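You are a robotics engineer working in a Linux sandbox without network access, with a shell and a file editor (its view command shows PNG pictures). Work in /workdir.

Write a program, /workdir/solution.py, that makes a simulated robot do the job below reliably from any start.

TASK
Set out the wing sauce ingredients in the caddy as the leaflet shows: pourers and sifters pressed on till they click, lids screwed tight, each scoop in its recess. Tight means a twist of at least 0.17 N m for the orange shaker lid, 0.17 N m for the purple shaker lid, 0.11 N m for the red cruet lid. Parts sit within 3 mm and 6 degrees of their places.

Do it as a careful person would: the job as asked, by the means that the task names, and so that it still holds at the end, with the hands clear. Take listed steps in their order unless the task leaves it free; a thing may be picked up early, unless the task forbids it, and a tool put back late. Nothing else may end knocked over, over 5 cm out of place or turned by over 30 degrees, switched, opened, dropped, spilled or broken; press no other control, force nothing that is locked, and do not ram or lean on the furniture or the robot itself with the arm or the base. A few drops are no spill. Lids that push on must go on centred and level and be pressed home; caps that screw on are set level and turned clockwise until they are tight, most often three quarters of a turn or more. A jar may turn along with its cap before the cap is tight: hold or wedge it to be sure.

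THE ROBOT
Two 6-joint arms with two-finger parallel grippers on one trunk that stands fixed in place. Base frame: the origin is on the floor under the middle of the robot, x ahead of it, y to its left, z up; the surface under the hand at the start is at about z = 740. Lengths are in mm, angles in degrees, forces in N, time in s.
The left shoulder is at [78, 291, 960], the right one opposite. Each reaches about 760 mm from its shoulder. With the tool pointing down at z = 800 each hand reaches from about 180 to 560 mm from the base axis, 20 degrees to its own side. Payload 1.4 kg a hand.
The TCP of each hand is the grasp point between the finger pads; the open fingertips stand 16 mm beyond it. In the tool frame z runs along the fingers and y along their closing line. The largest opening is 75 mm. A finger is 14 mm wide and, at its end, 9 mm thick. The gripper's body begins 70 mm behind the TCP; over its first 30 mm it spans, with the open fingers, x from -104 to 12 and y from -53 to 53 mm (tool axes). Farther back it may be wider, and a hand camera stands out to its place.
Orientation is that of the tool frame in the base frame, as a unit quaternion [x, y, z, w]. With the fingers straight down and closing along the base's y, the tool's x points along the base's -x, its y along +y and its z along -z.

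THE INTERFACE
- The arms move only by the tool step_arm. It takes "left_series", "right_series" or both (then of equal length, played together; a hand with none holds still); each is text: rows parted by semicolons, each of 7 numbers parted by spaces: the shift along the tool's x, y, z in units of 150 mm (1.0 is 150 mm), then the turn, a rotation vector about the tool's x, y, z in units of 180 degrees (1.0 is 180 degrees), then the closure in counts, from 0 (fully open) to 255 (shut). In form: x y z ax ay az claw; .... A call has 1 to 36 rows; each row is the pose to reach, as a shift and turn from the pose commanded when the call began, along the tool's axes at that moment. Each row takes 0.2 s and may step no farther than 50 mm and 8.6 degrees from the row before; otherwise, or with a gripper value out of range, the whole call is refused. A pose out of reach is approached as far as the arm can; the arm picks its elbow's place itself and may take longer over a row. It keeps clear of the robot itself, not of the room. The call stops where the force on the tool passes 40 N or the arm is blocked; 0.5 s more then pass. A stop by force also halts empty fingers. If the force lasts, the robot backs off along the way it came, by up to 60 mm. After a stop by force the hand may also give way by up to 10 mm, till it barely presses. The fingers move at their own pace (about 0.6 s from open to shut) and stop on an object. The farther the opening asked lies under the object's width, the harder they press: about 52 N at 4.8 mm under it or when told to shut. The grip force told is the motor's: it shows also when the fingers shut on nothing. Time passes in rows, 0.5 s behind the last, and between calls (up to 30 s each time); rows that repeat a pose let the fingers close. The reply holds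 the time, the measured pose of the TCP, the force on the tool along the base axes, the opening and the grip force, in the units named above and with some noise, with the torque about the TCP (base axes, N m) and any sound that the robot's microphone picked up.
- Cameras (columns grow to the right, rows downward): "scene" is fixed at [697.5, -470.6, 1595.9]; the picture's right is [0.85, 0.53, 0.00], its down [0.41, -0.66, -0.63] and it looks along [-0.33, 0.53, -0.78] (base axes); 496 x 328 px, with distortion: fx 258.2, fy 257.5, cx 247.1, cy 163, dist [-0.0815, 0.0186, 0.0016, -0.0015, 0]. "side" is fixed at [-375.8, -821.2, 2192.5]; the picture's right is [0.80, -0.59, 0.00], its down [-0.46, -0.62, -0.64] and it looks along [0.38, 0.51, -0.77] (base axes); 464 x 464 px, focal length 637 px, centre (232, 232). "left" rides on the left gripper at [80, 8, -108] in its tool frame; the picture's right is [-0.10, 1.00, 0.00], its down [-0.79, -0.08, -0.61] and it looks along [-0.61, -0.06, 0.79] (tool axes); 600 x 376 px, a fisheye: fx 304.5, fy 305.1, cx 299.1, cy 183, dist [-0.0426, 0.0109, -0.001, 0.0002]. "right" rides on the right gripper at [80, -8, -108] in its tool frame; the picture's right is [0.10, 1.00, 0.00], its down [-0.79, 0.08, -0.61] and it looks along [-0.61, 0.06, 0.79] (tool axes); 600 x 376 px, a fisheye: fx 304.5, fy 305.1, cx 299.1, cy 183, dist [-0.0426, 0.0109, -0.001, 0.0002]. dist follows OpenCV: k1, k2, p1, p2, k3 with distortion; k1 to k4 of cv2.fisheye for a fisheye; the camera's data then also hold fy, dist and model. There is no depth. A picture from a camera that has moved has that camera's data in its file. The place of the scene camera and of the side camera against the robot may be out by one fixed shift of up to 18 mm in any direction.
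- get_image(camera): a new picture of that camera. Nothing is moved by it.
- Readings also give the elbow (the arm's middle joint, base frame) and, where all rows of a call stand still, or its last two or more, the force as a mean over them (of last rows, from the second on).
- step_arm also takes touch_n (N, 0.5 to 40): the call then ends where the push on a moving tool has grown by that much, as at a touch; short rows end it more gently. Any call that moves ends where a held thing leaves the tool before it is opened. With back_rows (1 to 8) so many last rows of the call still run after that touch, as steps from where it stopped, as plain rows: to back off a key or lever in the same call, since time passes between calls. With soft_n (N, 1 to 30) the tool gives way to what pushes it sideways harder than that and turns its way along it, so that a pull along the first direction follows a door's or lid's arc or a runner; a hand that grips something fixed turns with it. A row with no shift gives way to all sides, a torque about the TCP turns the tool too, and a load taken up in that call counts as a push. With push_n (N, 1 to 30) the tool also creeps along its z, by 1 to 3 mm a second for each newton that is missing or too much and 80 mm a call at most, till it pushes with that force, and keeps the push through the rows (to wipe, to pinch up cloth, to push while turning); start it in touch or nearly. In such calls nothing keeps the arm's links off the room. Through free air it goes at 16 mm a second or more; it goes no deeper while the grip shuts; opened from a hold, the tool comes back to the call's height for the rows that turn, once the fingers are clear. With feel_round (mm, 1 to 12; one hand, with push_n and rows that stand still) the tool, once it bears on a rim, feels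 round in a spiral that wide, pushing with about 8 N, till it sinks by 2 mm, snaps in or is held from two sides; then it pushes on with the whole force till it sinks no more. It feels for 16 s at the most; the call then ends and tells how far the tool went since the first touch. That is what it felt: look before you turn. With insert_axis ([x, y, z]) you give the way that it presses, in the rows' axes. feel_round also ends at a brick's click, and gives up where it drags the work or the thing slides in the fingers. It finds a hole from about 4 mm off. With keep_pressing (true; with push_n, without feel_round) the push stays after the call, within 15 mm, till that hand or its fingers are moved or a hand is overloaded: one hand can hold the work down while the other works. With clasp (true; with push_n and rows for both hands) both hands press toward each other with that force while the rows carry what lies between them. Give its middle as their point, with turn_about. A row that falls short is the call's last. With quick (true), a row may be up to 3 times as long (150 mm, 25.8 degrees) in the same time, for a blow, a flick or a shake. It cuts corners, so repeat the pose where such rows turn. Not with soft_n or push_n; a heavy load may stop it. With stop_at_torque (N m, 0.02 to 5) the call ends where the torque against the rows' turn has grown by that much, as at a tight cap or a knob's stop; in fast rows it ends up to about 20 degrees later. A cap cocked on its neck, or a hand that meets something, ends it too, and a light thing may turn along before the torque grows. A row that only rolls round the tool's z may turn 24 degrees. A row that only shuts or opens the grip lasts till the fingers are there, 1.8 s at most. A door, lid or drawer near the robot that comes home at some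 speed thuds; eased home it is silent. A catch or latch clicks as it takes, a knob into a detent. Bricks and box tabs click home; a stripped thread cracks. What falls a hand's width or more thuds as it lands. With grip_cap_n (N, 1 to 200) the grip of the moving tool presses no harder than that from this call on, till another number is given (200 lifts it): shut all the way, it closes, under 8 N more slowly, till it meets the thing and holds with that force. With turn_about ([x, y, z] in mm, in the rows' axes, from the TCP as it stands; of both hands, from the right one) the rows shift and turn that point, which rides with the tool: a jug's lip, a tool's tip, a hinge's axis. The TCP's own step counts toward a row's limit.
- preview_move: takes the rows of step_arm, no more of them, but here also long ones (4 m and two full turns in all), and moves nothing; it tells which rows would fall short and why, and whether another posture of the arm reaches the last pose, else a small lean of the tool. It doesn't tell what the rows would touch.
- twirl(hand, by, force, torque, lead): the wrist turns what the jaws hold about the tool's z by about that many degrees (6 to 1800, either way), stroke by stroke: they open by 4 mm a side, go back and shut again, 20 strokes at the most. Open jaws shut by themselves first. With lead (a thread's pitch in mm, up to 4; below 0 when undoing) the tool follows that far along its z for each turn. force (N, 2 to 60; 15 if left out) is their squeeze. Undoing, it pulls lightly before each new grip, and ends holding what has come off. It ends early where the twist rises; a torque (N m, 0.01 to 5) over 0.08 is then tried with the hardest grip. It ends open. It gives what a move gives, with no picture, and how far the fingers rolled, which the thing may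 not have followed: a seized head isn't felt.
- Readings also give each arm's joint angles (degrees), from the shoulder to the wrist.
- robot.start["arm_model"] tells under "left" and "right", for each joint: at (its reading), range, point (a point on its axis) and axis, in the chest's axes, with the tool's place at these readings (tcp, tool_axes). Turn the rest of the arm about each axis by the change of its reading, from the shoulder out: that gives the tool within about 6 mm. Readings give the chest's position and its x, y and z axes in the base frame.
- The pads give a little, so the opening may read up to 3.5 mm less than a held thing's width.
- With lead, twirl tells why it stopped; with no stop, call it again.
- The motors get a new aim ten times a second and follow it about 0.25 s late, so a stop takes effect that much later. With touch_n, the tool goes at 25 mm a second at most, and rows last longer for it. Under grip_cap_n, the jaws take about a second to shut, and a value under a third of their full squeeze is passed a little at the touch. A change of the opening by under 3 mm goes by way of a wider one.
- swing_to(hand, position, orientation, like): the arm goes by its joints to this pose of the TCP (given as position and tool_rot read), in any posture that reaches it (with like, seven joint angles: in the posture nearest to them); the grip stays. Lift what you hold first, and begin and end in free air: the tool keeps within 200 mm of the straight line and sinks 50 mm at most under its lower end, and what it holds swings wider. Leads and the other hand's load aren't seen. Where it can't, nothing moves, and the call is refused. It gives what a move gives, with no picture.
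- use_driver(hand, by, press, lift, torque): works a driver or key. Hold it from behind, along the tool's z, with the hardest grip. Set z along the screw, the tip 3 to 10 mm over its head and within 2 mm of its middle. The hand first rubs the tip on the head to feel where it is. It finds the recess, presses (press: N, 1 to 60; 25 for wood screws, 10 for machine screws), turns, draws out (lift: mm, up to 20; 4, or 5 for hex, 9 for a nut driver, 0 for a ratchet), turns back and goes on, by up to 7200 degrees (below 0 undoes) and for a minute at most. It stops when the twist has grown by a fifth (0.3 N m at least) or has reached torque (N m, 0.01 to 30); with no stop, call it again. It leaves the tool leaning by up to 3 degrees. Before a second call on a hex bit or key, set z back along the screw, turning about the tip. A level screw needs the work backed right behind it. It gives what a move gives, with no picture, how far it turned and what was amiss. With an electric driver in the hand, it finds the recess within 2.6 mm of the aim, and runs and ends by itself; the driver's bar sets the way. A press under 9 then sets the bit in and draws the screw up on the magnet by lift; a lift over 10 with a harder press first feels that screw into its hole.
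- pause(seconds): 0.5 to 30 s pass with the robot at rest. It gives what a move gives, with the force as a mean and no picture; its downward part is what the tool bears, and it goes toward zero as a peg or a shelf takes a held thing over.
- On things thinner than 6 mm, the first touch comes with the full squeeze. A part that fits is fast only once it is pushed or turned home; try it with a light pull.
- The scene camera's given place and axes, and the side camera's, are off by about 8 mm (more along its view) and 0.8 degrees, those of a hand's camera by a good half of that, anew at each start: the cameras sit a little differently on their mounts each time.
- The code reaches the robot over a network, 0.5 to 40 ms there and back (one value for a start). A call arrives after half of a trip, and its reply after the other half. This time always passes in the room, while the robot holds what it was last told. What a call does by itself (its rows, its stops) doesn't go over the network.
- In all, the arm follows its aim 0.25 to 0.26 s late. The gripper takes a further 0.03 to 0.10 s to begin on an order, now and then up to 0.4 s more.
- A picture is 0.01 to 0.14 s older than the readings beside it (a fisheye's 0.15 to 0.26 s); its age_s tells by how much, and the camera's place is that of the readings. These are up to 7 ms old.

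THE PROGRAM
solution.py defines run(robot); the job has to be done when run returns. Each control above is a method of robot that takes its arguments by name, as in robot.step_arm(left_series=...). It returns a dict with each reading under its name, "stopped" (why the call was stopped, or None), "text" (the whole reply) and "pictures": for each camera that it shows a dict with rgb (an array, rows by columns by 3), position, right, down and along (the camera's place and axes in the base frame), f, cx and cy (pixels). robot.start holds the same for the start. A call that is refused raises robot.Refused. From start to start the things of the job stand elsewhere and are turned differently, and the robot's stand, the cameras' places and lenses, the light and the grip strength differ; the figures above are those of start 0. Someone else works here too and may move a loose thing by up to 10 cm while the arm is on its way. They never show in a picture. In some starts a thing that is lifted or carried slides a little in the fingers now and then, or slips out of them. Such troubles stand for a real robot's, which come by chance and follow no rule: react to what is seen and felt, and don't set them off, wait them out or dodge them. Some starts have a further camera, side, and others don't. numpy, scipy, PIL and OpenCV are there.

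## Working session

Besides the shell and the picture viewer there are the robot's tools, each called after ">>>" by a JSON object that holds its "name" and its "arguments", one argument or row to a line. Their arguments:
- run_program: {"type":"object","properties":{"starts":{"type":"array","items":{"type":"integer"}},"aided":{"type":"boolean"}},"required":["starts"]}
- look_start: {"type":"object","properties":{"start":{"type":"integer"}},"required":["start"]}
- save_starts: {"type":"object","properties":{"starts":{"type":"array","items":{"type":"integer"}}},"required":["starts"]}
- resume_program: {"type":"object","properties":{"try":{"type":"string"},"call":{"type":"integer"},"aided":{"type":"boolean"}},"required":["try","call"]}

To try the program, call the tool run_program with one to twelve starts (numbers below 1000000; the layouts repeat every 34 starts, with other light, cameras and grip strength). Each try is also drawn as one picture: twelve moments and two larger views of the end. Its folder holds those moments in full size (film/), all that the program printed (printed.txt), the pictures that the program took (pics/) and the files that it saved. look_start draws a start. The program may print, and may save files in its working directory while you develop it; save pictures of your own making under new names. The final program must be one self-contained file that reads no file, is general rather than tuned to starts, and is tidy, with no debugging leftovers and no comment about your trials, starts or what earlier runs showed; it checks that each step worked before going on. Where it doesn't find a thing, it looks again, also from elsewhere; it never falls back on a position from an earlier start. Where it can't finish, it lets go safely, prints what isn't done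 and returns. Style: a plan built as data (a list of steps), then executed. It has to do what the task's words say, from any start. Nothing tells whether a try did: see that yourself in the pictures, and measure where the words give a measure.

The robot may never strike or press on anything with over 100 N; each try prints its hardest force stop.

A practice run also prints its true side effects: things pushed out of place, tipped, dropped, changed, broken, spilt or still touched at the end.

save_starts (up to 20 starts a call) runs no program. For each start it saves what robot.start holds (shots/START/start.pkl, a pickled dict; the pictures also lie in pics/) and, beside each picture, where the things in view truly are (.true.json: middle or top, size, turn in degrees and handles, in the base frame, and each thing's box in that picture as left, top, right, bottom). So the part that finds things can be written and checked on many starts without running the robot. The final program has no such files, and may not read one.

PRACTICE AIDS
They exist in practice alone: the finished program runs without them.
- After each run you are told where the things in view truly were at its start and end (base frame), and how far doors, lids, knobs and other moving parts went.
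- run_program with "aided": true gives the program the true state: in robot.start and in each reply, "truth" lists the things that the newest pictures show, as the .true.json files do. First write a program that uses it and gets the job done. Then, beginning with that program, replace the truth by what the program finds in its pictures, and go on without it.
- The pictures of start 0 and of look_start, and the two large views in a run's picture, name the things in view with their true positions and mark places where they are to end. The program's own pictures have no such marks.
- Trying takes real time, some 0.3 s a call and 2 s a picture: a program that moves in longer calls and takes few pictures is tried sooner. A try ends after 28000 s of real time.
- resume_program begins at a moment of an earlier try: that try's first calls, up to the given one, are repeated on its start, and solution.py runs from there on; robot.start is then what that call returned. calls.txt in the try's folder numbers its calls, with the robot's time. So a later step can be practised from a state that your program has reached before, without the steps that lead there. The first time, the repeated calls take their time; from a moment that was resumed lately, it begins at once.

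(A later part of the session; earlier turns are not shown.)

```bash
cd /workdir; cat src/02_shapes.py src/02t_things.py src/03_calibration.py
```

```text
# ---------------------------------------------------------------------------- shapes


@dataclass(frozen=True)
class Block:
    """An upright prism with rounded corners; its foot is narrower all round by taper. With a wall, it is hollow."""
    width: float
    depth: float
    corner: float
    low: float
    high: float
    x: float = 0.0
    y: float = 0.0
    taper: float = 0.0
    wall: float = 0.0

    def distance(self, points):
        """Signed distance of points from the block."""
        height = points[..., 2]
        over_x = np.abs(points[..., 0] - self.x) - self.width / 2 + self.corner
        over_y = np.abs(points[..., 1] - self.y) - self.depth / 2 + self.corner
        side = np.hypot(np.maximum(over_x, 0), np.maximum(over_y, 0)) - self.corner
        side += np.minimum(np.maximum(over_x, over_y), 0)
        if self.taper:
            side += self.taper * np.clip((self.high - height) / (self.high - self.low), 0, 1)
        if self.wall:
            side = np.abs(side + self.wall / 2) - self.wall / 2
        level = np.maximum(self.low - height, height - self.high)
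        return np.hypot(np.maximum(side, 0), np.maximum(level, 0)) + np.minimum(np.maximum(side, level), 0)

    def outline(self, count):
        """Points spread evenly round the top face, and their outward normals."""
        a, b = self.width / 2 - self.corner, self.depth / 2 - self.corner
        arc = np.pi / 2 * self.corner + 1e-6
        marks = np.cumsum([0, 2 * b, arc, 2 * a, arc, 2 * b, arc, 2 * a, arc]) + 1e-9 * np.arange(9)
        way = (np.arange(count) + 0.5) / count * marks[-1]
        angle = np.interp(way, marks, np.pi / 2 * np.array([0, 0, 1, 1, 2, 2, 3, 3, 4]))
        normal = np.stack([np.cos(angle), np.sin(angle), 0 * angle], -1)
        core = np.stack([np.interp(way, marks, a * np.array([1, 1, 1, -1, -1, -1, -1, 1, 1])) + self.x,
                         np.interp(way, marks, b * np.array([-1, 1, 1, 1, 1, -1, -1, -1, -1])) + self.y,
                         np.full(count, self.high)], -1)
        return core + self.corner * normal, normal

    def rim(self, count, step=(0, 0, 0), weight=1.0):
        places, normal = self.outline(count)
        return Edges.of(places, np.cross(UP, normal), -normal, step, weight)

    def foot(self, count, eye, step=(0, 0, 0), weight=1.0):
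        """The part of the lower edge that faces the eye."""
        places, normal = self.outline(count)
        places = places - self.taper * normal - (self.high - self.low) * UP
        return Edges.of(places, np.cross(UP, normal), -normal, step, weight)[self.facing(count, eye) > 0]

    def facing(self, count, eye):
        places, normal = self.outline(count)
        return ((eye - places) * (normal - UP * self.taper / (self.high - self.low))).sum(1)

    def limbs(self, count, eye, step=(0, 0, 0), weight=1.0):
        """The upright edges of the silhouette."""
        places, normal = self.outline(120)
        facing = self.facing(120, eye) > 0
        turning = np.flatnonzero(facing != np.roll(facing, 1))
        down = -self.taper * normal[turning] - (self.high - self.low) * UP
        part = np.linspace(0.12, 0.88, count)[:, None, None]
        return Edges.of((places[turning] + part * down).reshape(-1, 3), np.tile(unit(down), (count, 1)),
                        np.tile(-normal[turning], (count, 1)), step, weight)

    def crosses(self, eye, points, margin=0.0, beyond=False):
        """Whether the block lies between the eye and each point (or on the ray behind it)."""
        way = points - eye
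        rise = np.where(np.abs(way[:, 2]) < 1e-6, 1e-6, way[:, 2])
        ends = (np.array([[self.low - margin], [self.high + margin]]) - eye[2]) / rise
        near, far = np.clip(np.sort(ends, 0), *((1, 3) if beyond else (0, 1)))
        part = near + np.linspace(0.02, 0.98, 10)[:, None] * (far - near)
        return (far > near) & (self.distance(eye + part[..., None] * way).min(0) < margin)


def disc(diameter, low, high, **more):
    return Block(diameter, diameter, diameter / 2, low, high, **more)


def square(side, corner, low, high, **more):
    return Block(side, side, corner, low, high, **more)


# The caddy's frame: origin under its middle, x along the row of wells, y toward the wells.
DECK_Z, RIM_Z, STEP_Y, WELL_Y, LABEL_Y, BOWL_Y, FOOT_Y = 18.0, 33.8, 40.0, 74.2, 31.3, -1.8, -95.8
COLUMNS = (-125.9, -63.9, -2.9, 63.1, 129.1)
CADDY_BLOCKS = (Block(324, 220, 0, 0, DECK_Z), Block(324, 70, 0, 0, RIM_Z, y=75))
WELLS = tuple(square(side, corner, 0, RIM_Z, x=x, y=WELL_Y) for x, side, corner in
              zip(COLUMNS, (43.6, 48.7, 43.9, 52.7, 46.8), (21.8, 24.35, 7, 7, 7)))
LABELS = tuple(Block(56.6, 13.8, 0, 0, DECK_Z, x=x, y=LABEL_Y) for x in COLUMNS)
LABEL_STEPS = ((-1, -0.3, 0.5), (-1, -0.2, 0), (-0.5, -1, -0.5), (-1, -0.9, 0.3), (-0.5, -1, -0.5))
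RECESSES = tuple(disc(size, 0, DECK_Z, x=x, y=y) for x, bowl in zip(COLUMNS[1:], (33.4, 24.5, 29.2, 40.8))
                 for size, y in ((bowl, BOWL_Y), (12.0, FOOT_Y)))
DARKER = (-1, -1, -0.6)


def caddy_edges(eye):
    parts = [label.rim(28, step) for label, step in zip(LABELS, LABEL_STEPS)]
    parts += [well.rim(28, DARKER) for well in WELLS]
    parts += [recess.rim(18 if recess.width > 20 else 10, DARKER) for recess in RECESSES]
    deck = CADDY_BLOCKS[0].rim(90, weight=0.5)
    parts += [deck[deck.places[:, 1] < STEP_Y], CADDY_BLOCKS[1].rim(70, weight=0.5)]
    edges = Edges.join(parts)
    return edges[(edges.places[:, 2] > DECK_Z) | ~CADDY_BLOCKS[1].crosses(eye, edges.places, 0.7)]


# A finger's outline in the tool's frame, y counted outward from its pad.
FINGER_FRONT = np.array([[6.5, 2.3, 15.45], [7.05, 6.45, -10.7], [7.5, 23.15, -52.45]])
FINGER_BACK = np.array([[-7.0, 0, 15.5], [-17.7, 0, 3.3], [-52.9, 1.7, -40.0]])
FINGER_ROOT = np.array([[9, 0, -62], [9, 25, -62], [-70, 0, -62], [-70, 25, -62], [-20, 23, -48]])


def on_finger(points, side, opening):
    return (points + [-0.5, opening / 2, -3.4]) * [1, side, 1]


def finger_edges(opening):
    parts = []
    for side in (-1, 1):
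        front, back = on_finger(FINGER_FRONT, side, opening), on_finger(FINGER_BACK, side, opening)
        for line, count, inward in ((front[:2], 12, -side), (front[1:], 14, -side), (back[:2], 5, side),
                                    (back[1:], 17, side)):
            places = line[0] + np.linspace(0.1, 0.8 if inward == side else 0.9, count)[:, None] * (line[1] - line[0])
            parts.append(Edges.of(places, unit(line[1] - line[0]), (0, inward, 0), (-1, -1, -1)))
        tip = on_finger(np.array([[7.0, 0.7, 15.7]]), side, opening)
        parts.append(Edges.of(tip, (0, 1, 0), (0, 0, -1), (-1, -1, -1), 4.0))
    return Edges.join(parts)


def gripper_hulls(opening):
    """Corner points of the convex pieces of the gripper that its camera sees."""
    front, back = FINGER_FRONT, FINGER_BACK
    pieces = [np.vstack([front[:2], back[:2], [[7, 0, 16], [7, 0, -11], [-29, 0, -11]]]),
              np.vstack([front[1:], back[2:], FINGER_ROOT, [[7, 0, -11], [-29, 0, -11]]])]
    hulls = [on_finger(piece, side, opening) for piece in pieces for side in (-1, 1)]
    bar = np.array([[x, y, z] for x in (9, -20) for y in (-40, 25) for z in (-60, -70)])
    body = np.array([[x, y, z] for x in (12, -60) for y in (-54, 54) for z in (-70, -95)])
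    return hulls + [on_finger(bar, -1, opening), body]

# ---------------------------------------------------------------------------- things


@dataclass(frozen=True)
class Kind:
    """What is known of a thing beforehand. Its frame has its origin under its upright axis.

    drawn lists blocks, the one of its colour first, each with the weights of its rim, its sides and its foot.
    colour is a logarithm, taken against the caddy's bamboo. grips lists places to hold it by, each as
    (point under the fingertips, width, headings); period is the turn after which it looks the same.
    """
    name: str
    family: str
    colour: tuple
    drawn: tuple
    solids: tuple
    grips: tuple
    period: float = 0.0
    weight: float = 0.0

    @property
    def top(self):
        return max(block.high for block in self.solids)

    def edges(self, eye):
        parts = []
        for block, rim, sides, foot in self.drawn:
            around = 4 * int(np.clip((block.width + block.depth) / 7, 3, 11))
            upward = int(np.clip((block.high - block.low) / 4 + 1, 2, 10))
            own = Edges.join([block.rim(around, weight=rim), block.limbs(upward, eye, weight=sides),
                              block.foot(around, eye, weight=foot)])
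            own = own[own.weight > 0]
            for other, _, solid, _ in self.drawn:
                if self.family != "bottle" and solid and other.high > block.high:
                    own = own[~other.crosses(eye, own.places, -0.3)]
            parts.append(own)
        return Edges.join(parts)

    def rims(self, only_round):
        return Edges.join([block.rim(40, weight=rim) for block, rim, _, _ in self.drawn
                           if rim == 1 and (block.depth == 2 * block.corner or not only_round)])


def cruet(name, colour, weight, side, corner, neck, bore, heights):
    fill, shoulder_z, neck_z, top = heights
    tube = disc(neck, neck_z, top)
    drawn = ((square(side - 3.8, corner - 1.9, 4, fill), 1, 1, 0.6), (tube, 1, 1, 1), (disc(bore, 0, top), 0.4, 0, 0))
    solids = (square(side, corner, 0, shoulder_z), disc(neck, shoulder_z, neck_z, taper=(neck - side) / 2), tube)
    return Kind(name, "bottle", colour, drawn, solids, (((0, 0, neck_z + 2), neck, None),),
                0 if 2 * corner == side else 90, weight)


def shaker(name, colour, weight, side, mouth, ring, fill, top):
    drawn = ((square(side - 4, 7.6, 5, fill), 1, 1, 0.6), (disc(mouth, top - 8, top), 1, 1, 0),
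             (disc(mouth - 4, 0, top), 0.6, 0, 0), (disc(ring, top - 16, top - 8), 0.5, 1, 1))
    solids = (square(side, 9, 0, top - 22), disc(ring, 0, top - 8), disc(mouth, 0, top))
    return Kind(name, "bottle", colour, drawn, solids, (((0, 0, top - 14), ring, None),), 90, weight)


def pourer(name, colour, size):
    collar, spout = disc(size, 0, 13.8), disc(14.6, 13.8, 29.2)
    return Kind(name, "pourer", colour, ((collar, 1, 1, 1), (spout, 1, 1, 0), (disc(10.4, 0, 29.2), 1, 0, 0)),
                (collar, spout), (((0, 0, 2.5), size, None),))


def cap(name, family, colour, size, top, grip_low):
    body = disc(size, 0, top)
    return Kind(name, family, colour, ((body, 1, 1, 1),), (body,), (((0, 0, grip_low), size, None),))


def scoop(name, size, top):
    bowl, peg = disc(size, 0, top, taper=size / 10), disc(8, 0, 10, y=FOOT_Y - BOWL_Y)
    start = size / 2 + 9.6
    handle = Block(12.5, 101.5 - start, 3, 10.5, 15.2, y=-(101.5 + start) / 2)
    neck = Block(9, 12, 0, top - 4, top, y=-size / 2 - 5)
    grips = tuple(((0, -along, 7.0), 12.5, (90, -90)) for along in (start + 9, start + 24, 76))
    slanted = tuple(90 + lean + back for lean in (-45, -30, -15, 0, 15, 30, 45) for back in (0, 180))
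    return Kind(name, "scoop", (-2.45, -2.1, -0.9), ((bowl, 1, 1, 1), (handle, 1, 0, 1)), (bowl, handle, peg, neck),
                grips + (((0, 0, top - 5), size, slanted),), 360)


KINDS = {kind.name: kind for kind in (
    cruet("soy cruet", (-0.95, -0.75, -0.25), 2.2, 41, 20.5, 19.3, 14.5, (78.2, 84, 101, 122)),
    cruet("vinegar cruet", (0.27, 0.5, 0.8), 2.5, 46, 23, 24.7, 19.8, (78.6, 84, 101, 126)),
    cruet("maple cruet", (0.0, -0.2, -0.22), 3.7, 44.5, 9, 23.1, 18.4, (85.7, 92, 108, 128)),
    shaker("ginger shaker", (-0.03, 0.1, 0.27), 1.5, 42, 29.7, 36.1, 61.2, 88),
    shaker("garlic shaker", (0.13, 0.4, 0.82), 1.8, 50.5, 37.4, 43.4, 66.8, 94),
    pourer("blue pourer", (-1.7, -0.9, 0.1), 26), pourer("beige pourer", (0.0, 0.1, 0.35), 31.8),
    cap("yellow sifter", "sifter", (0.1, 0.2, -0.4), 35.1, 8.6, 1.5),
    cap("white sifter", "sifter", (0.2, 0.4, 0.9), 42.5, 8.6, 1.5),
    cap("red cruet lid", "lid", (0.0, -1.0, -0.5), 29.4, 16.5, 4),
    cap("orange shaker lid", "lid", (0.1, -0.2, -0.9), 42.4, 19.3, 5),
    cap("purple shaker lid", "lid", (-0.5, -0.6, 0.5), 50.5, 19.3, 5),
    scoop("half teaspoon scoop", 22.2, 11.6), scoop("teaspoon scoop", 27.5, 13.2),
    scoop("half tablespoon scoop", 31.6, 15.0), scoop("tablespoon scoop", 39.6, 19.0))}

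TRAY_RIM, TRAY_FLOOR = Block(320, 240, 16, 0, 12, wall=3), Block(320, 240, 16, 0, 4)
CARD_LEAN, CARD_WIDTH, CARD_HEIGHT = 29.5, 425.0, 304.0
BLUER = (-0.3, 0.3, 1)


def tray_edges(eye):
    return TRAY_RIM.rim(140, BLUER)


def leaflet_edges(eye):
    """The leaflet's frame has its origin in the middle of its foot, and x toward its back."""
    part, slope, sideways = np.linspace(0.03, 0.97, 30)[:, None], ry(CARD_LEAN) @ UP, np.array([0, 1.0, 0])
    return Edges.join([Edges.of((part - 0.5) * CARD_WIDTH * sideways, sideways, slope, BLUER)]
                      + [Edges.of(side * CARD_WIDTH / 2 * sideways + part * CARD_HEIGHT * slope, slope, -side * sideways)
                         for side in (-1, 1)])
# ---------------------------------------------------------------------------- calibration

# How the true arm may differ from its readings: (count, deviation) of each kind of error.
ARM_ERRORS = {"base_shift": (3, 5.0), "base_lean": (2, 0.8), "zero": (6, 2.0), "sag": (3, 0.8), "slack": (6, 0.12),
              "length": (3, 0.7), "lens_shift": (3, 4.0), "lens_turn": (3, 0.35), "drift": (6, 0.07)}
ERROR_SIGMA = np.concatenate([[sigma] * count for count, sigma in ARM_ERRORS.values()])
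ERROR_SPLITS = np.cumsum([count for count, _ in ARM_ERRORS.values()])[:-1]


def true_camera(hand, q, play, errors):
    """Where a hand's camera truly is at these joint readings; play is the side each gear lies on."""
    e, side = dict(zip(ARM_ERRORS, np.split(errors, ERROR_SPLITS, -1))), SIDE[hand]
    tool, chain = forward(hand, q)
    elbow, wrist, gripper = (norm((place - chain[..., 0, :])[..., :2])
                             for place in (chain[..., 1, :], chain[..., 2, :], apply(tool, (-44, 0, -110))))
    elbow = elbow * np.sign(q[..., 1])
    levers = np.stack([(gripper + 0.9 * wrist + 1.2 * elbow) / 1000, (gripper + 0.9 * wrist - 1.9 * elbow) / 500,
                       (gripper - wrist) / 100], -1)
    q = q + e["zero"] + e["slack"] * play + e["drift"]
    q[..., 1:4] += e["sag"] * levers
    rot = rx(e["base_lean"][..., 0]) @ ry(e["base_lean"][..., 1]) @ rz(-side * q[..., 0])
    place = shoulder(hand) + e["base_shift"] + rot @ [20.0, 0, 0]
    for k, (angle, link) in enumerate(((q[..., 1], UPPER_ARM), (q[..., 2] - 90, FOREARM), (q[..., 3] - 90, WRIST))):
        rot = rot @ ry(angle)
        place = place + rot @ link + e["length"][..., k:k + 1] * (rot @ unit(np.array(link)))
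    rot = rot @ rx(side * (q[..., 4] - 90)) @ rz(side * q[..., 5])
    return pose(rot @ DOWN, place + rot @ HAND) @ nominal_mount(hand) @ pose(turn(e["lens_turn"]), e["lens_shift"])


class Calibration:
    """A Kalman filter over both arms' errors and the caddy's place, fed by pictures of the caddy."""

    def __init__(self):
        size = len(ERROR_SIGMA)
        self.part = {hand: slice(k * size, (k + 1) * size) for k, hand in enumerate(SIDE)}
        self.sigma = np.r_[ERROR_SIGMA, ERROR_SIGMA, 300.0, 300.0, 90.0]
        self.state, self.covariance = np.zeros(len(self.sigma)), np.diag(self.sigma ** 2)
        self.mount = {hand: nominal_mount(hand) for hand in SIDE}
        self.last = {}

    @staticmethod
    def _caddy(state):
        return pose(rz(state[..., -1]), np.stack([state[..., -3], state[..., -2], TABLE_Z + 0 * state[..., -1]], -1))

    @property
    def caddy(self):
        return self._caddy(self.state)

    def camera(self, hand, q, play):
        return true_camera(hand, q, play, self.state[self.part[hand]])

    def tool(self, hand, q, play):
        return self.camera(hand, q, play) @ inverse(self.mount[hand])

    def travel(self, hand, q):
        """The small errors that no model explains fade and come anew as the arm moves."""
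        moved = np.abs(q - self.last.get(hand, q))
        keep = np.exp(-moved / 8 - norm(moved) / 40)
        drift = np.arange(self.part[hand].stop - 6, self.part[hand].stop)
        self.state[drift] *= keep
        self.covariance[drift] *= keep[:, None]
        self.covariance[:, drift] *= keep
        self.covariance[drift, drift] += (1 - keep ** 2) * self.sigma[drift] ** 2 + 0.01 ** 2
        self.last[hand] = q

    def loosen(self, shift_by, turn_by):
        """The caddy may have moved by about this much."""
        self.covariance[-3:, -3:] += np.diag(np.square([shift_by, shift_by, turn_by]))

    def _view(self, shot, around):
        """The caddy in the camera's frame at a state, and how its twist goes with the state."""
        states = around + np.vstack([np.zeros(len(around)), 1e-3 * np.eye(len(around))])
        views = inverse(true_camera(shot.hand, shot.joints, shot.play, states[:, self.part[shot.hand]]))
        views = views @ self._caddy(states)
        return views[0], twist(inverse(views[0]) @ views[1:]).T / 1e-3

    def expect(self, shot):
        self.travel(shot.hand, shot.joints)
        view, slope = self._view(shot, self.state)
        return view, slope @ self.covariance @ slope.T

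    def update(self, shot, fit, around=None):
        self.travel(shot.hand, shot.joints)
        around = self.state if around is None else around
        view, slope = self._view(shot, around)
        miss = twist(inverse(view) @ fit.frame) - slope @ (self.state - around)
        noise = 2 * np.linalg.inv(fit.information + 1e-4 * np.eye(6))
        gain = self.covariance @ slope.T @ np.linalg.inv(slope @ self.covariance @ slope.T + noise)
        self.state = self.state + gain @ miss
        self.covariance = self.covariance - gain @ slope @ self.covariance
        self.covariance = (self.covariance + self.covariance.T) / 2

    def start_over(self, sightings):
        """Solves anew from (shot, fit) pairs, however far the arms are out."""
        caddy = sightings[0][0].camera @ sightings[0][1].frame
        around = np.r_[np.zeros(len(self.sigma) - 3), caddy[:2, 3], yaw_of(caddy)]
        for _ in range(3):
            self.state = np.r_[np.zeros(len(around) - 3), around[-3:]]
            self.covariance, self.last = np.diag(self.sigma ** 2), {}
            for shot, fit in sightings:
                self.update(shot, fit, around)
            around = self.state


def cover_gripper(shot, mount, margin=2.5):
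    """Marks the pixels that the hand's own gripper covers."""
    shot.clear = shot.lit.astype(np.uint8)
    part = np.linspace(0, 1, 5)[:, None, None, None]
    for hull in gripper_hulls(shot.opening):
        points = (hull[:, None] + part * (hull[None] - hull[:, None])).reshape(-1, 3)
        corners = cv2.convexHull(np.round(8 * shot.project(apply(inverse(mount), points))).astype(np.int32))
        cv2.fillConvexPoly(shot.clear, corners, 0, shift=3)
        cv2.polylines(shot.clear, [corners], True, 0, int(2 * margin), shift=3)


def find_mount(shots):
    """The camera's true place on the gripper, from the fingers' outlines in some of its pictures."""
    nominal, total, moment = nominal_mount(shots[0].hand), np.zeros((6, 6)), np.zeros(6)
    sigma = np.array([5, 4, 5, 0.3, 0.3, 0.3])
    shots = [copy(shot) for shot in shots]
    for shot in shots:
        shot.clear = shot.lit.astype(np.uint8)
    fits = [locate(shot, lambda eye: finger_edges(shot.opening), inverse(nominal), sigma) for shot in shots]
    best = max(fit.support for fit in fits)
    for fit in fits:
        if fit.support > best - 0.12:
            total += fit.information
            moment += fit.information @ twist(nominal @ fit.frame)
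    return inverse(from_twist(np.linalg.solve(total + 1e-6 * np.eye(6), moment))) @ nominal


def find_caddy(shot, hidden=None):
    """Looks for the caddy anywhere in a picture, even before the arm is calibrated."""
    grid, best = Grid((60, -270), (830, 500), 3.0), None
    edges = caddy_edges(np.array([0, 0, 1000.0]))
    for _, frame in sweep(shot, edges, grid, TABLE_Z, np.arange(0, 360, 4), 1.5, 6):
        frame = inverse(shot.camera) @ frame
        ray = unit(inverse(frame)[:3, 3])
        covariance = np.diag(np.square([4, 4, 4, 3, 3, 2.0]))
        covariance[:3, :3] += 15 ** 2 * np.outer(ray, ray)
        for part in (1, 0.5, 0.2):
            fit = locate(shot, caddy_edges, frame, part * covariance, hidden)
            frame = fit.frame
        if fit.seen > 0.35 and (best is None or fit.support > best.support):
            best = fit
        if best is not None and best.support > 0.72:
            break
    return best if best is not None and best.support > 0.6 else None
```

```bash
cd /workdir; cat src/04_arm.py src/05_planning.py src/06_room.py
```

```text
# ---------------------------------------------------------------------------- arms

CALL_ROWS = 36
STIFFNESS = np.radians([80.0, 80.0, 80.0, 10.0, 10.0, 10.0])
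FRICTION = np.array([0.13, 0.28, 0.22, 0.16, 0.16, 0.16])
GRIP_POINT = np.array([0.0, 0.0, 9.0])


class Setback(Exception):
    """Something did not go as planned."""


class Arm:
    """Moves one arm. Poses are true ones: the calibration turns them into readings and back.

    The joints are soft springs, so the commands lead them by what friction, the load and any
    wanted push ask for.
    """

    def __init__(self, robot, hand, calibration):
        self.robot, self.hand, self.calibration = robot, hand, calibration
        self.closure, self.weight, self.heard, self.stop = 0, 0.0, "", None
        self.play, self.joints = np.zeros(6), None
        self.read(robot.start)
        self.command = self.joints

    def read(self, reply):
        hand = self.hand
        reading = pose(Rotation.from_quat(reply[hand + "_tool_rot"]).as_matrix(), reply[hand + "_position"])
        self.opening = reply[hand + "_width"]
        self.force = np.array(reply.get(hand + "_mean force", reply[hand + "_contact_force"]), float)
        self.moment = np.array(reply[hand + "_moment"], float)
        self.heard += str(reply.get("heard", ""))
        self.pass_through(joints_for(hand, reading))

    def pass_through(self, joints):
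        """Keeps track of the side of its play on which each gear lies."""
        if self.joints is not None:
            self.play = np.clip(self.play + (joints - self.joints) / 0.25, -1, 1)
        self.joints = joints

    @property
    def tool(self):
        return self.calibration.tool(self.hand, self.joints, self.play)

    @property
    def push(self):
        """How hard the tool, or what it holds, bears down."""
        return self.force[2] + self.weight

    def joints_at(self, tools):
        """What the motors read when the tool is truly at these poses."""
        wanted = joints = joints_for(self.hand, tools)
        for _ in range(4):
            play = np.clip(self.play + (joints - self.joints) / 0.25, -1, 1)
            found = joints_for(self.hand, self.calibration.tool(self.hand, joints, play))
            joints = joints + np.nan_to_num(wanted - found)
        if np.isnan(joints).any():
            raise Setback("a pose is out of reach")
        return joints

    def lead(self, joints, push=0.0, torque=0.0):
        """The lead that carries the load, bears down by push and twists clockwise by torque."""
        tools = forward(self.hand, joints[..., None, :] + np.vstack([np.zeros(6), 1e-3 * np.eye(6)]))[0]
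        heights = apply(tools, GRIP_POINT)[..., 2] / 1000
        turns = np.radians(yaw_of(tools[..., 1:, :, :] @ inverse(tools[..., :1, :, :])))
        work = (heights[..., 1:] - heights[..., :1]) * (self.weight - np.asarray(push)[..., None])
        return (work - turns * np.asarray(torque)[..., None]) / np.radians(1e-3) / STIFFNESS

    def send(self, rows, **options):
        """Runs through rows of joint commands; tells whether all of them were run."""
        rows = np.clip(rows, JOINT_LOW, JOINT_HIGH)
        for first in range(0, len(rows), CALL_ROWS):
            part = rows[first:first + CALL_ROWS]
            steps = twist(inverse(forward(self.hand, self.command)[0]) @ forward(self.hand, part)[0])
            series = "; ".join(" ".join(f"{v:.6f}" for v in step / np.repeat([150, 180], 3)) + f" {self.closure}"
                               for step in steps)
            self.reply = reply = self.robot.step_arm(**{self.hand + "_series": series}, **options)
            short = [key for key in reply if key.startswith(self.hand + " hand out")]
            self.stop = reply["stopped"] or (short[0] if short else None)
            self.read(reply)
            self.command = part[-1]
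            if self.stop:
                self.command = self.joints + (0 if "measured" in self.stop else self.lead(self.joints))
                return False
        return True

    def pace(self, rows, speed, start):
        """Rows along a way through the joints: at most speed mm a second, eased at both ends."""
        rows = np.vstack([start, rows])
        tools = forward(self.hand, rows)[0]
        steps = twist(inverse(tools[:-1]) @ tools[1:])
        turning = min(7.0, 1.5 + speed / 25)
        lengths = np.max([norm(steps[:, :3]) / (0.2 * speed), norm(steps[:, 3:]) / turning,
                          np.abs(np.diff(rows, axis=0)).max(1) / 10], 0)
        way = np.r_[0, np.cumsum(lengths + 1e-6)]
        count = int(np.ceil(way[-1] + min(2, way[-1])))
        shares = np.minimum(np.minimum(np.arange(1, count + 1), np.arange(count, 0, -1)), 3)
        marks = way[-1] * np.cumsum(shares) / shares.sum()
        return np.stack([np.interp(marks, way, column) for column in rows.T], -1)

    def drive(self, way, speed, push=0.0, torque=0.0, rest=0, **options):
        """Takes the joints along a way; push and torque are reached during its first rows."""
        way = self.pace(way, speed, self.joints)
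        rub, rubs = np.zeros(6), []
        for step in np.diff(np.vstack([self.joints, way]), axis=0):
            rub = np.clip(rub + step / 0.08, -1, 1)
            rubs.append(rub)
        leads, before = self.lead(way, push, torque), self.command - self.joints
        blend = np.minimum(np.arange(1, len(way) + 1) / min(len(way), 3), 1)[:, None]
        rows = np.vstack([self.command, way + before + blend * (leads - before) + FRICTION * rubs])
        tools = forward(self.hand, rows)[0]
        strides = twist(inverse(tools[:-1]) @ tools[1:])
        counts = np.ceil(np.maximum(norm(strides[:, :3]) / 46, norm(strides[:, 3:]) / 8) + 1e-9).astype(int)
        rows = np.vstack([np.linspace(a, b, n + 1)[1:] for a, b, n in zip(rows, rows[1:], counts)] + [rows[-1]] * rest)
        play = self.play
        whole = self.send(rows, **options)
        if whole and len(way) > 8:
            for step in np.diff(way, axis=0):
                play = np.clip(play + step / 0.25, -1, 1)
            self.play = play
        return whole

    def move(self, tools, speed=200.0, **options):
        """Through free air; learns from where the arm came to rest."""
        way = self.joints_at(tools)
        if not self.drive(way, speed, rest=2, **options):
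            raise Setback(self.stop)
        miss = self.joints - way[-1]
        off = forward(self.hand, self.joints)[0][:3, 3] - forward(self.hand, way[-1])[0][:3, 3]
        pressed = (self.force + self.weight * UP) @ unit(off)
        if abs(self.push) > 5 or (norm(off) > 6 and pressed > 4):
            raise Setback("the hand met something")
        self.command = self.command + np.clip(miss - 0.65 * np.clip(miss, -0.4, 0.4), -1.5, 1.5)

    def slide(self, tool, speed=80.0, **options):
        self.move(between(self.tool, tool, 8), speed, **options)

    def bear(self, tool, push, speed=30.0, torque=0.0):
        """Toward a pose at which the tool is to bear on something."""
        return self.drive(self.joints_at(between(self.tool, tool, 4)), speed, push, torque, rest=3)

    def settle(self, tool, within=0.8, point=GRIP_POINT, tries=6):
        """Comes to a pose; what counts is how far a point of the tool's frame is off, sideways above all."""
        for _ in range(tries):
            if norm((apply(self.tool, point) - apply(tool, point)) * [1, 1, 0.6]) < within:
                break
            self.slide(tool, 50)

    def grip(self, width, rows=4):
        self.closure = int(np.clip(round(255 * (1 - width / 75)), 0, 255))
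        self.send(np.tile(self.command, (rows, 1)))

    def come_to_rest(self):
        for _ in range(4):
            before = self.tool
            self.read(self.robot.pause(seconds=0.5))
            if norm(twist(inverse(before) @ self.tool)) < 1.0:
                break

    def look(self):
        self.come_to_rest()
        shot = Shot(self.robot.get_image(camera=self.hand)["pictures"][self.hand], self.hand, self.opening)
        self.pass_through(shot.joints)
        shot.play = self.play
        shot.camera = self.calibration.camera(self.hand, shot.joints, shot.play)
        cover_gripper(shot, self.calibration.mount[self.hand])
        return shot
# ---------------------------------------------------------------------------- planning

# The hand as balls (x, y, z, radius) in the tool's frame; a finger's y counts from its pad.
FINGER_BALLS = np.array([[2.5, 4.5, 11.3, 4.5], [-2.5, 4.5, 11.3, 4.5], [2.5, 4.5, 3, 4.5], [-11, 4.5, 0, 4.5],
                         [2.5, 5, -7, 5], [-9, 5, -9, 5], [-20, 5, -11, 5], [0, 6, -20, 7], [-14, 6, -21, 7],
                         [-28, 6, -23, 7], [-2, 8, -34, 9], [-20, 8, -35, 9], [-37, 8, -37, 9], [-4, 12, -53, 12],
                         [-26, 12, -53, 12], [-48, 12, -53, 12], [-66, 12, -60, 12]])
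BODY_BALLS = np.array([[x, y, -79, 15] for x in (-2, -30, -60, -90) for y in (-40, -13, 13, 40)]
                      + [[-44, 0, z, 31] for z in (-115, -150, -180)] + [[x, 0, -122, 11] for x in (15, 35, 55)]
                      + [[87, 0, -118, 24]])
ROBOT_BLOCKS = (Block(400, 910, 0, 0, 864, x=-43), disc(90, 0, 1700), disc(124, 0, 1030, x=60, y=300),
                disc(124, 0, 1030, x=60, y=-300))
PLAN_LOW, PLAN_HIGH = JOINT_LOW + [8, 8, 26, 7, 10, 8], JOINT_HIGH - [8, 8, 17, 7, 10, 8]


def hand_balls(opening):
    finger = FINGER_BALLS + [0, opening / 2, 0, 0]
    return np.vstack([finger, finger * [1, -1, 1, 1], BODY_BALLS])


def block_balls(blocks, frame):
    """Balls that fill out a thing's blocks."""
    balls = []
    for block in blocks:
        radius = min(block.width, block.depth, block.high - block.low) / 2
        spans = (block.width, block.depth, block.high - block.low)
        ticks = [np.linspace(-1, 1, 1 + int(np.ceil((span - 2 * radius) / 16))) * (span / 2 - radius) for span in spans]
        places = np.stack(np.meshgrid(*ticks), -1).reshape(-1, 3) + [block.x, block.y, (block.low + block.high) / 2]
        balls.append(np.c_[apply(frame, places), np.full(len(places), radius)])
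    return np.vstack(balls)


def reach_margin(hand, tools):
    """Degrees between the joints and their limits; negative where a pose is out of reach."""
    q = joints_for(hand, tools)
    return np.nan_to_num(np.minimum(q - PLAN_LOW, PLAN_HIGH - q).min(-1), nan=-99.0)


def clearance(hand, tools, balls, obstacles, far=40.0):
    """For each pose, the least distance from the arm to the obstacles, (frame, block) each."""
    shape, tools = tools.shape[:-2], tools.reshape(-1, 4, 4)
    q = np.nan_to_num(joints_for(hand, tools))
    elbow, wrist, cuff = np.moveaxis(forward(hand, q)[1][:, 1:], 1, 0)
    motor = cuff + 62 * (rz(-SIDE[hand] * q[:, 0]) @ ry(q[:, 1:4].sum(1) - 180))[:, :, 0]
    limbs = np.stack([motor, wrist, 0.7 * wrist + 0.3 * elbow, 0.4 * wrist + 0.6 * elbow], 1)
    places = np.concatenate([apply(tools, balls[:, :3]), limbs], 1)
    radii, least = np.r_[balls[:, 3], 40, 40, 36, 36], np.full(len(tools), far)
    lowest = (places[..., 2] - radii).min(1)
    for frame, block in obstacles:
        back = inverse(frame)
        near = block.distance(apply(back, tools[:, :3, 3])) < 330
        if frame[2, 2] > 0.99:
            near &= lowest < frame[2, 3] + block.high + far
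        if near.any():
            least[near] = np.minimum(least[near], (block.distance(apply(back, places[near])) - radii).min(1))
    return least.reshape(shape)


def stance_of(hand, tool):
    """A tool pose as place, heading (from the arm's own bearing) and tilt."""
    heading = np.degrees(np.arctan2(-tool[0, 1], tool[1, 1]))
    tilt = np.degrees(np.arctan2(tool[:3, 2] @ rz(heading)[:, 0], -tool[2, 2]))
    return np.r_[tool[:3, 3], wrap(heading - bearing(hand, tool[:3, 3])), tilt]


def tools_of(hand, stances):
    return tool_pose(stances[..., :3], stances[..., 3] + bearing(hand, stances[..., :3]), stances[..., 4])


def route(hand, start, goal, balls, obstacles, keep_tilt, margin=15.0):
    """Tool poses on a free way between two poses, by a roadmap over the table; None without one."""
    if reach_margin(hand, goal) < -4:
        return None
    ends, rng = np.array([stance_of(hand, start), stance_of(hand, goal)]), np.random.default_rng(0)
    lifted = [end + [0, 0, rise, 0, 0] for end in ends for rise in (25, 50, 85, 120, 160)]
    part = rng.uniform(0, 1, (260, 1))
    spread = np.array([90, 90, 60, 35, 0 if keep_tilt else 18]) * rng.uniform(0.2, 1.3, (260, 1))
    loose = ends[0] + part * (ends[1] - ends[0]) + [0, 0, 50, 0, 0] + spread * rng.standard_normal((260, 5))
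    nodes = np.vstack([ends, lifted, loose])
    scale = np.array([1, 1, 0.6, 1.5, 2.0])
    at_ends = clearance(hand, tools_of(hand, ends), balls, obstacles)
    reach_at_ends = np.clip(reach_margin(hand, tools_of(hand, ends)).min() - 1, -20, 0)

    def free(stances):
        from_ends = norm((stances[:, None] - ends) * [1, 1, 0.3, 1.5, 2.0])
        needed = np.minimum(margin, (at_ends - 1 + 0.2 * from_ends).min(1))
        tools = tools_of(hand, stances)
        return (reach_margin(hand, tools) > reach_at_ends) & (clearance(hand, tools, balls, obstacles) > needed)

    def leg(first, second):
        return np.linspace(nodes[first], nodes[second], 2 + int(norm((nodes[first] - nodes[second]) * scale) / 8))

    nodes = nodes[free(nodes) | (np.arange(len(nodes)) < 2)][:90]
    costs, checked = norm((nodes[:, None] - nodes) * scale) + 25, set()
    for _ in range(300):
        lengths, before = dijkstra(costs, indices=1, return_predecessors=True)
        if not np.isfinite(lengths[0]):
            break
        way = [0]
        while way[-1] != 1:
            way.append(before[way[-1]])
        legs = list(zip(way, way[1:]))
        blocked = next((pair for pair in legs if pair not in checked and not free(leg(*pair)).all()), None)
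        if blocked is None:
            return tools_of(hand, np.vstack([leg(*pair)[1:] for pair in legs]))
        checked.update(legs[:legs.index(blocked)])
        costs[blocked] = costs[blocked[::-1]] = np.inf
    return None
# ---------------------------------------------------------------------------- the room

TABLE_LOW, TABLE_HIGH = np.array([150.0, -540.0]), np.array([810.0, 780.0])
TALLEST = 135.0


def table_points(pitch):
    xs, ys = (np.arange(low, high, pitch) for low, high in zip(TABLE_LOW + pitch / 2, TABLE_HIGH))
    return np.stack(np.meshgrid(xs, ys, TABLE_Z), -1).reshape(-1, 3)


class Room:
    """Where things are. What stands in the caddy is kept in the caddy's frame and moves with it."""

    def __init__(self, calibration):
        self.calibration = calibration
        self.loose, self.seated, self.trays, self.leaflet = {}, {}, [], None

    @property
    def caddy(self):
        return self.calibration.caddy

    def frames(self, skip=()):
        known = {**self.loose, **{name: self.caddy @ frame for name, frame in self.seated.items()}}
        return {name: frame for name, frame in known.items() if name not in skip}

    def forget(self, name):
        self.loose.pop(name, None)
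        self.seated.pop(name, None)

    def floors(self):
        return ([(pose(), Block(3000, 3000, 0, 0, TABLE_Z)), (self.caddy, CADDY_BLOCKS[0])]
                + [(tray, TRAY_FLOOR) for tray in self.trays])

    def level(self, places):
        """The height of the surface under each place."""
        under = np.concatenate([places[..., :2], np.full(places.shape[:-1] + (1,), TABLE_Z)], -1)
        return np.max([np.where(block.distance(apply(inverse(frame), under)) < 0.01, frame[2, 3] + block.high, 0)
                       for frame, block in self.floors()], 0)

    def card(self):
        """The leaflet; while it is not found, all the room that it may take."""
        foot, width = (shift(560, 0, TABLE_Z), 3000) if self.leaflet is None else (self.leaflet, CARD_WIDTH + 8)
        return foot @ pose(ry(CARD_LEAN)), Block(200, width, 0, -100, CARD_HEIGHT + 5, x=98)

    def things(self, skip=()):
        return [(frame, block) for name, frame in self.frames(skip).items() for block in KINDS[name].solids]

    def walls(self, skip=()):
        """All that stands up from the floors."""
        return ([(pose(), block) for block in ROBOT_BLOCKS] + [(tray, TRAY_RIM) for tray in self.trays]
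                + [self.card(), (self.caddy, CADDY_BLOCKS[1])] + self.things(skip))

    def obstacles(self, skip=()):
        return self.floors() + self.walls(skip)

    def overhead(self):
        """Obstacles for an arm that can't be sure where things stand."""
        return self.walls() + [(pose(), Block(3000, 3000, 0, 0, TABLE_Z + TALLEST))]

    def cover(self, shot, skip=(), more=()):
        """Tells which points (camera's frame) lie behind something."""
        blocks = self.things(skip) + list(more) + [(pose(), ROBOT_BLOCKS[0])]

        def hidden(points):
            points, covered = apply(shot.camera, points), np.zeros(len(points), bool)
            for frame, block in blocks:
                back = inverse(frame)
                covered |= block.crosses(apply(back, shot.camera[:3, 3]), apply(back, points), 1.0)
            return covered
        return hidden


# ---------------------------------------------------------------------------- finding things

FOUND = 0.42


def bamboo_colour(shots, caddy):
    """The deck's colour in one camera's pictures, where it has no glare."""
    deck = apply(caddy, [[x, y, DECK_Z] for x in range(-70, 150, 15) for y in (-70, -55, -40)])
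    colours = np.vstack([sample(shot.rgb, shot.pixels(deck))[shot.quality(deck) > 0] for shot in shots])
    order = np.argsort(colours[:, 2] / colours[:, 0])
    return colours[order[len(order) // 10:len(order) // 2]].mean(0)


def likeness(kind, colours, bamboo):
    """How like the thing's colour these are, from 0 to 1; glare may pale it."""
    best = 0
    for glare in (0.0, 0.15, 0.4):
        miss = np.log(np.maximum((colours + 8) / (bamboo + 8), 0.01) / (np.exp(kind.colour) + glare * np.array([1, 1.3, 2])))
        light = miss.mean(-1, keepdims=True)
        best = np.maximum(best, (1 - 0.6 * glare) / (1 + ((miss - light) ** 2).sum(-1) / 0.12 + light[..., 0] ** 2 / 0.7))
    return best


def window(shot, pitch, least):
    """A raster over the part of the table that a picture shows well."""
    points = table_points(30)
    shown = points[shot.quality(points) > least, :2]
    return Grid(shown.min(0) - 30, shown.max(0) + 30, pitch) if len(shown) else None


def distinct(hints, apart, count):
    """The best supported places among (score, frame) hints from several pictures."""
    chosen, places = [], np.array([frame[:2, 3] for _, frame in hints]).reshape(-1, 2)
    scores = np.array([score for score, _ in hints])
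    backing = [score + 0.3 * np.sort(scores[norm(places - place) < apart])[-4:].sum() for score, place in zip(scores, places)]
    for index in np.argsort(backing)[::-1]:
        if all(norm(places[index] - frame[:2, 3]) > apart for frame in chosen) and len(chosen) < count:
            chosen.append(hints[index][1])
    return chosen


def examine(model, points, frame, sigma, shots, judge=lambda shot, frame: 1.0):
    """How well the pictures that show a place best bear out a model there, and the pose they give it."""
    views = sorted(((shot.quality(apply(frame, points)).mean(), k) for k, shot in enumerate(shots)), reverse=True)
    results = []
    for quality, index in views[:4]:
        shot = shots[index]
        if quality > max(0.15, 0.4 * views[0][0]):
            fit = locate(shot, model, inverse(shot.camera) @ frame, sigma)
            found = shot.camera @ fit.frame
            results.append((fit.support * min(1, 2 * fit.seen) * judge(shot, found), quality, found))
    if not results:
        return 0.0, frame
    merits, qualities, frames = (np.array(column) for column in zip(*results))
    weights = qualities * (merits + 0.01) ** 3
    return (0.6 * merits.max() + 0.4 * merits @ qualities / (qualities.sum() + 0.1),
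            frame @ from_twist(weights @ twist(inverse(frame) @ frames) / weights.sum()))


def find_furniture(room, shots):
    """Finds the two trays and the leaflet."""
    for model, height, yaws, count in ((tray_edges, 12, np.arange(0, 180, 4), 2), (leaflet_edges, 0, np.arange(-20, 21, 2), 1)):
        edges, grid = model(None), Grid(TABLE_LOW - 60, TABLE_HIGH + 60, 4.0)
        off_caddy = CADDY_BLOCKS[0].distance(apply(inverse(room.caddy), np.dstack([grid.xy, np.full(grid.shape, TABLE_Z)]))) > 20
        hints = [hint for shot in shots
                 for hint in sweep(shot, edges[edges.places[:, 2] == height], grid, TABLE_Z, yaws, 1.2, 3, off_caddy)]
        sigma = np.array([7, 7 if count == 2 else 25, 3, 0.4, 0.4, 2])
        results = [examine(model, edges.places[edges.places[:, 2] < 100], frame, sigma, shots)
                   for frame in distinct(hints, 30, 8)]
        found = []
        for merit, frame in sorted(results, key=lambda result: -result[0]):
            if merit > 0.55 and len(found) < count and all(norm(frame[:2, 3] - other[:2, 3]) > 200 for other in found):
                found.append(pose(rz(yaw_of(frame)), [*frame[:2, 3], TABLE_Z]))
        if count == 2:
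            room.trays = found
        elif found:
            room.leaflet = found[0]


def hints_of(kind, shot, room, allowed):
    """Places in one picture with the thing's colour and the circles of its rims."""
    grid, body = window(shot, 1.6, 0.3), kind.drawn[0][0]
    if grid is None:
        return []
    colours = cv2.GaussianBlur(grid.view(shot, TABLE_Z + 3 + body.high)[0], (0, 0), body.width / 14)[::2, ::2]
    cells = np.dstack([grid.xy[::2, ::2], np.full(colours.shape[:2], TABLE_Z)])
    favour = (likeness(kind, colours, shot.bamboo) * allowed(cells) * np.minimum(shot.quality(cells.reshape(-1, 3) + [0, 0, kind.top / 2]) / 0.4, 1).reshape(cells.shape[:2]))
    return sweep(shot, kind.rims(True), grid, TABLE_Z + 3, [0], 0.6, 3, cv2.resize(favour, grid.shape[::-1]))


def weigh_up(kind, frame, shots, room):
    """The merit of a hint, and the pose that the pictures give the thing there."""
    frame = pose(frame[:3, :3], [*frame[:2, 3], room.level(frame[:3, 3])])
    body = kind.drawn[0][0]
    points = np.vstack([block.outline(6)[0] for block, _, _, _ in kind.drawn])
    if kind.period:
        grid = Grid(frame[:2, 3] - 110 * kind.period / 360 - 20, frame[:2, 3] + 110 * kind.period / 360 + 20, 1.6)
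        near = np.exp(-norm(grid.xy - frame[:2, 3]) ** 2 / 200)
        best = sorted(shots, key=lambda shot: -shot.quality(apply(frame, points[:6])).mean())[:3]
        turns = [hint for shot in best
                 for hint in sweep(shot, kind.rims(False), grid, frame[2, 3], np.arange(0, kind.period, 5), 1.0, 1, near)]
        frame = max(turns, key=lambda hint: hint[0], default=(0, frame))[1]

    def judge(shot, found):
        patch = apply(found, disc(0.65 * body.width, 0, body.high).outline(16)[0])
        return np.sqrt(likeness(kind, np.median(sample(shot.rgb, shot.pixels(patch)), 0), shot.bamboo))
    lean = 3.0 if kind.family == "scoop" else 0.4
    return examine(kind.edges, points, frame, np.array([5, 5, 3, lean, 0.4, 4 if kind.period else 0.01]), shots, judge)


def find_things(room, names, shots, in_caddy=False):
    """Enters those of these things into the room that the pictures show."""
    card, block = room.card()

    def allowed(places):
        off_caddy = CADDY_BLOCKS[0].distance(apply(inverse(room.caddy), places)) > 4
        return (off_caddy | in_caddy) & ((block.distance(apply(inverse(card), places)) > 4) | (room.leaflet is None))

    leads = []
    for name in names:
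        hints = [hint for shot in shots for hint in hints_of(KINDS[name], shot, room, allowed)]
        leads += [(*weigh_up(KINDS[name], frame, shots, room), name) for frame in distinct(hints, 14, 5)]
    for merit, frame, name in sorted(leads, key=lambda lead: -lead[0]):
        taken = any(block.distance(apply(inverse(other), apply(frame, (0, 0, 5)))) < 4 for other, block in room.things())
        if merit > FOUND and name not in room.frames() and not taken:
            room.loose[name] = pose(rz(yaw_of(frame)), [*frame[:2, 3], room.level(frame[:3, 3])])
    return leads
```

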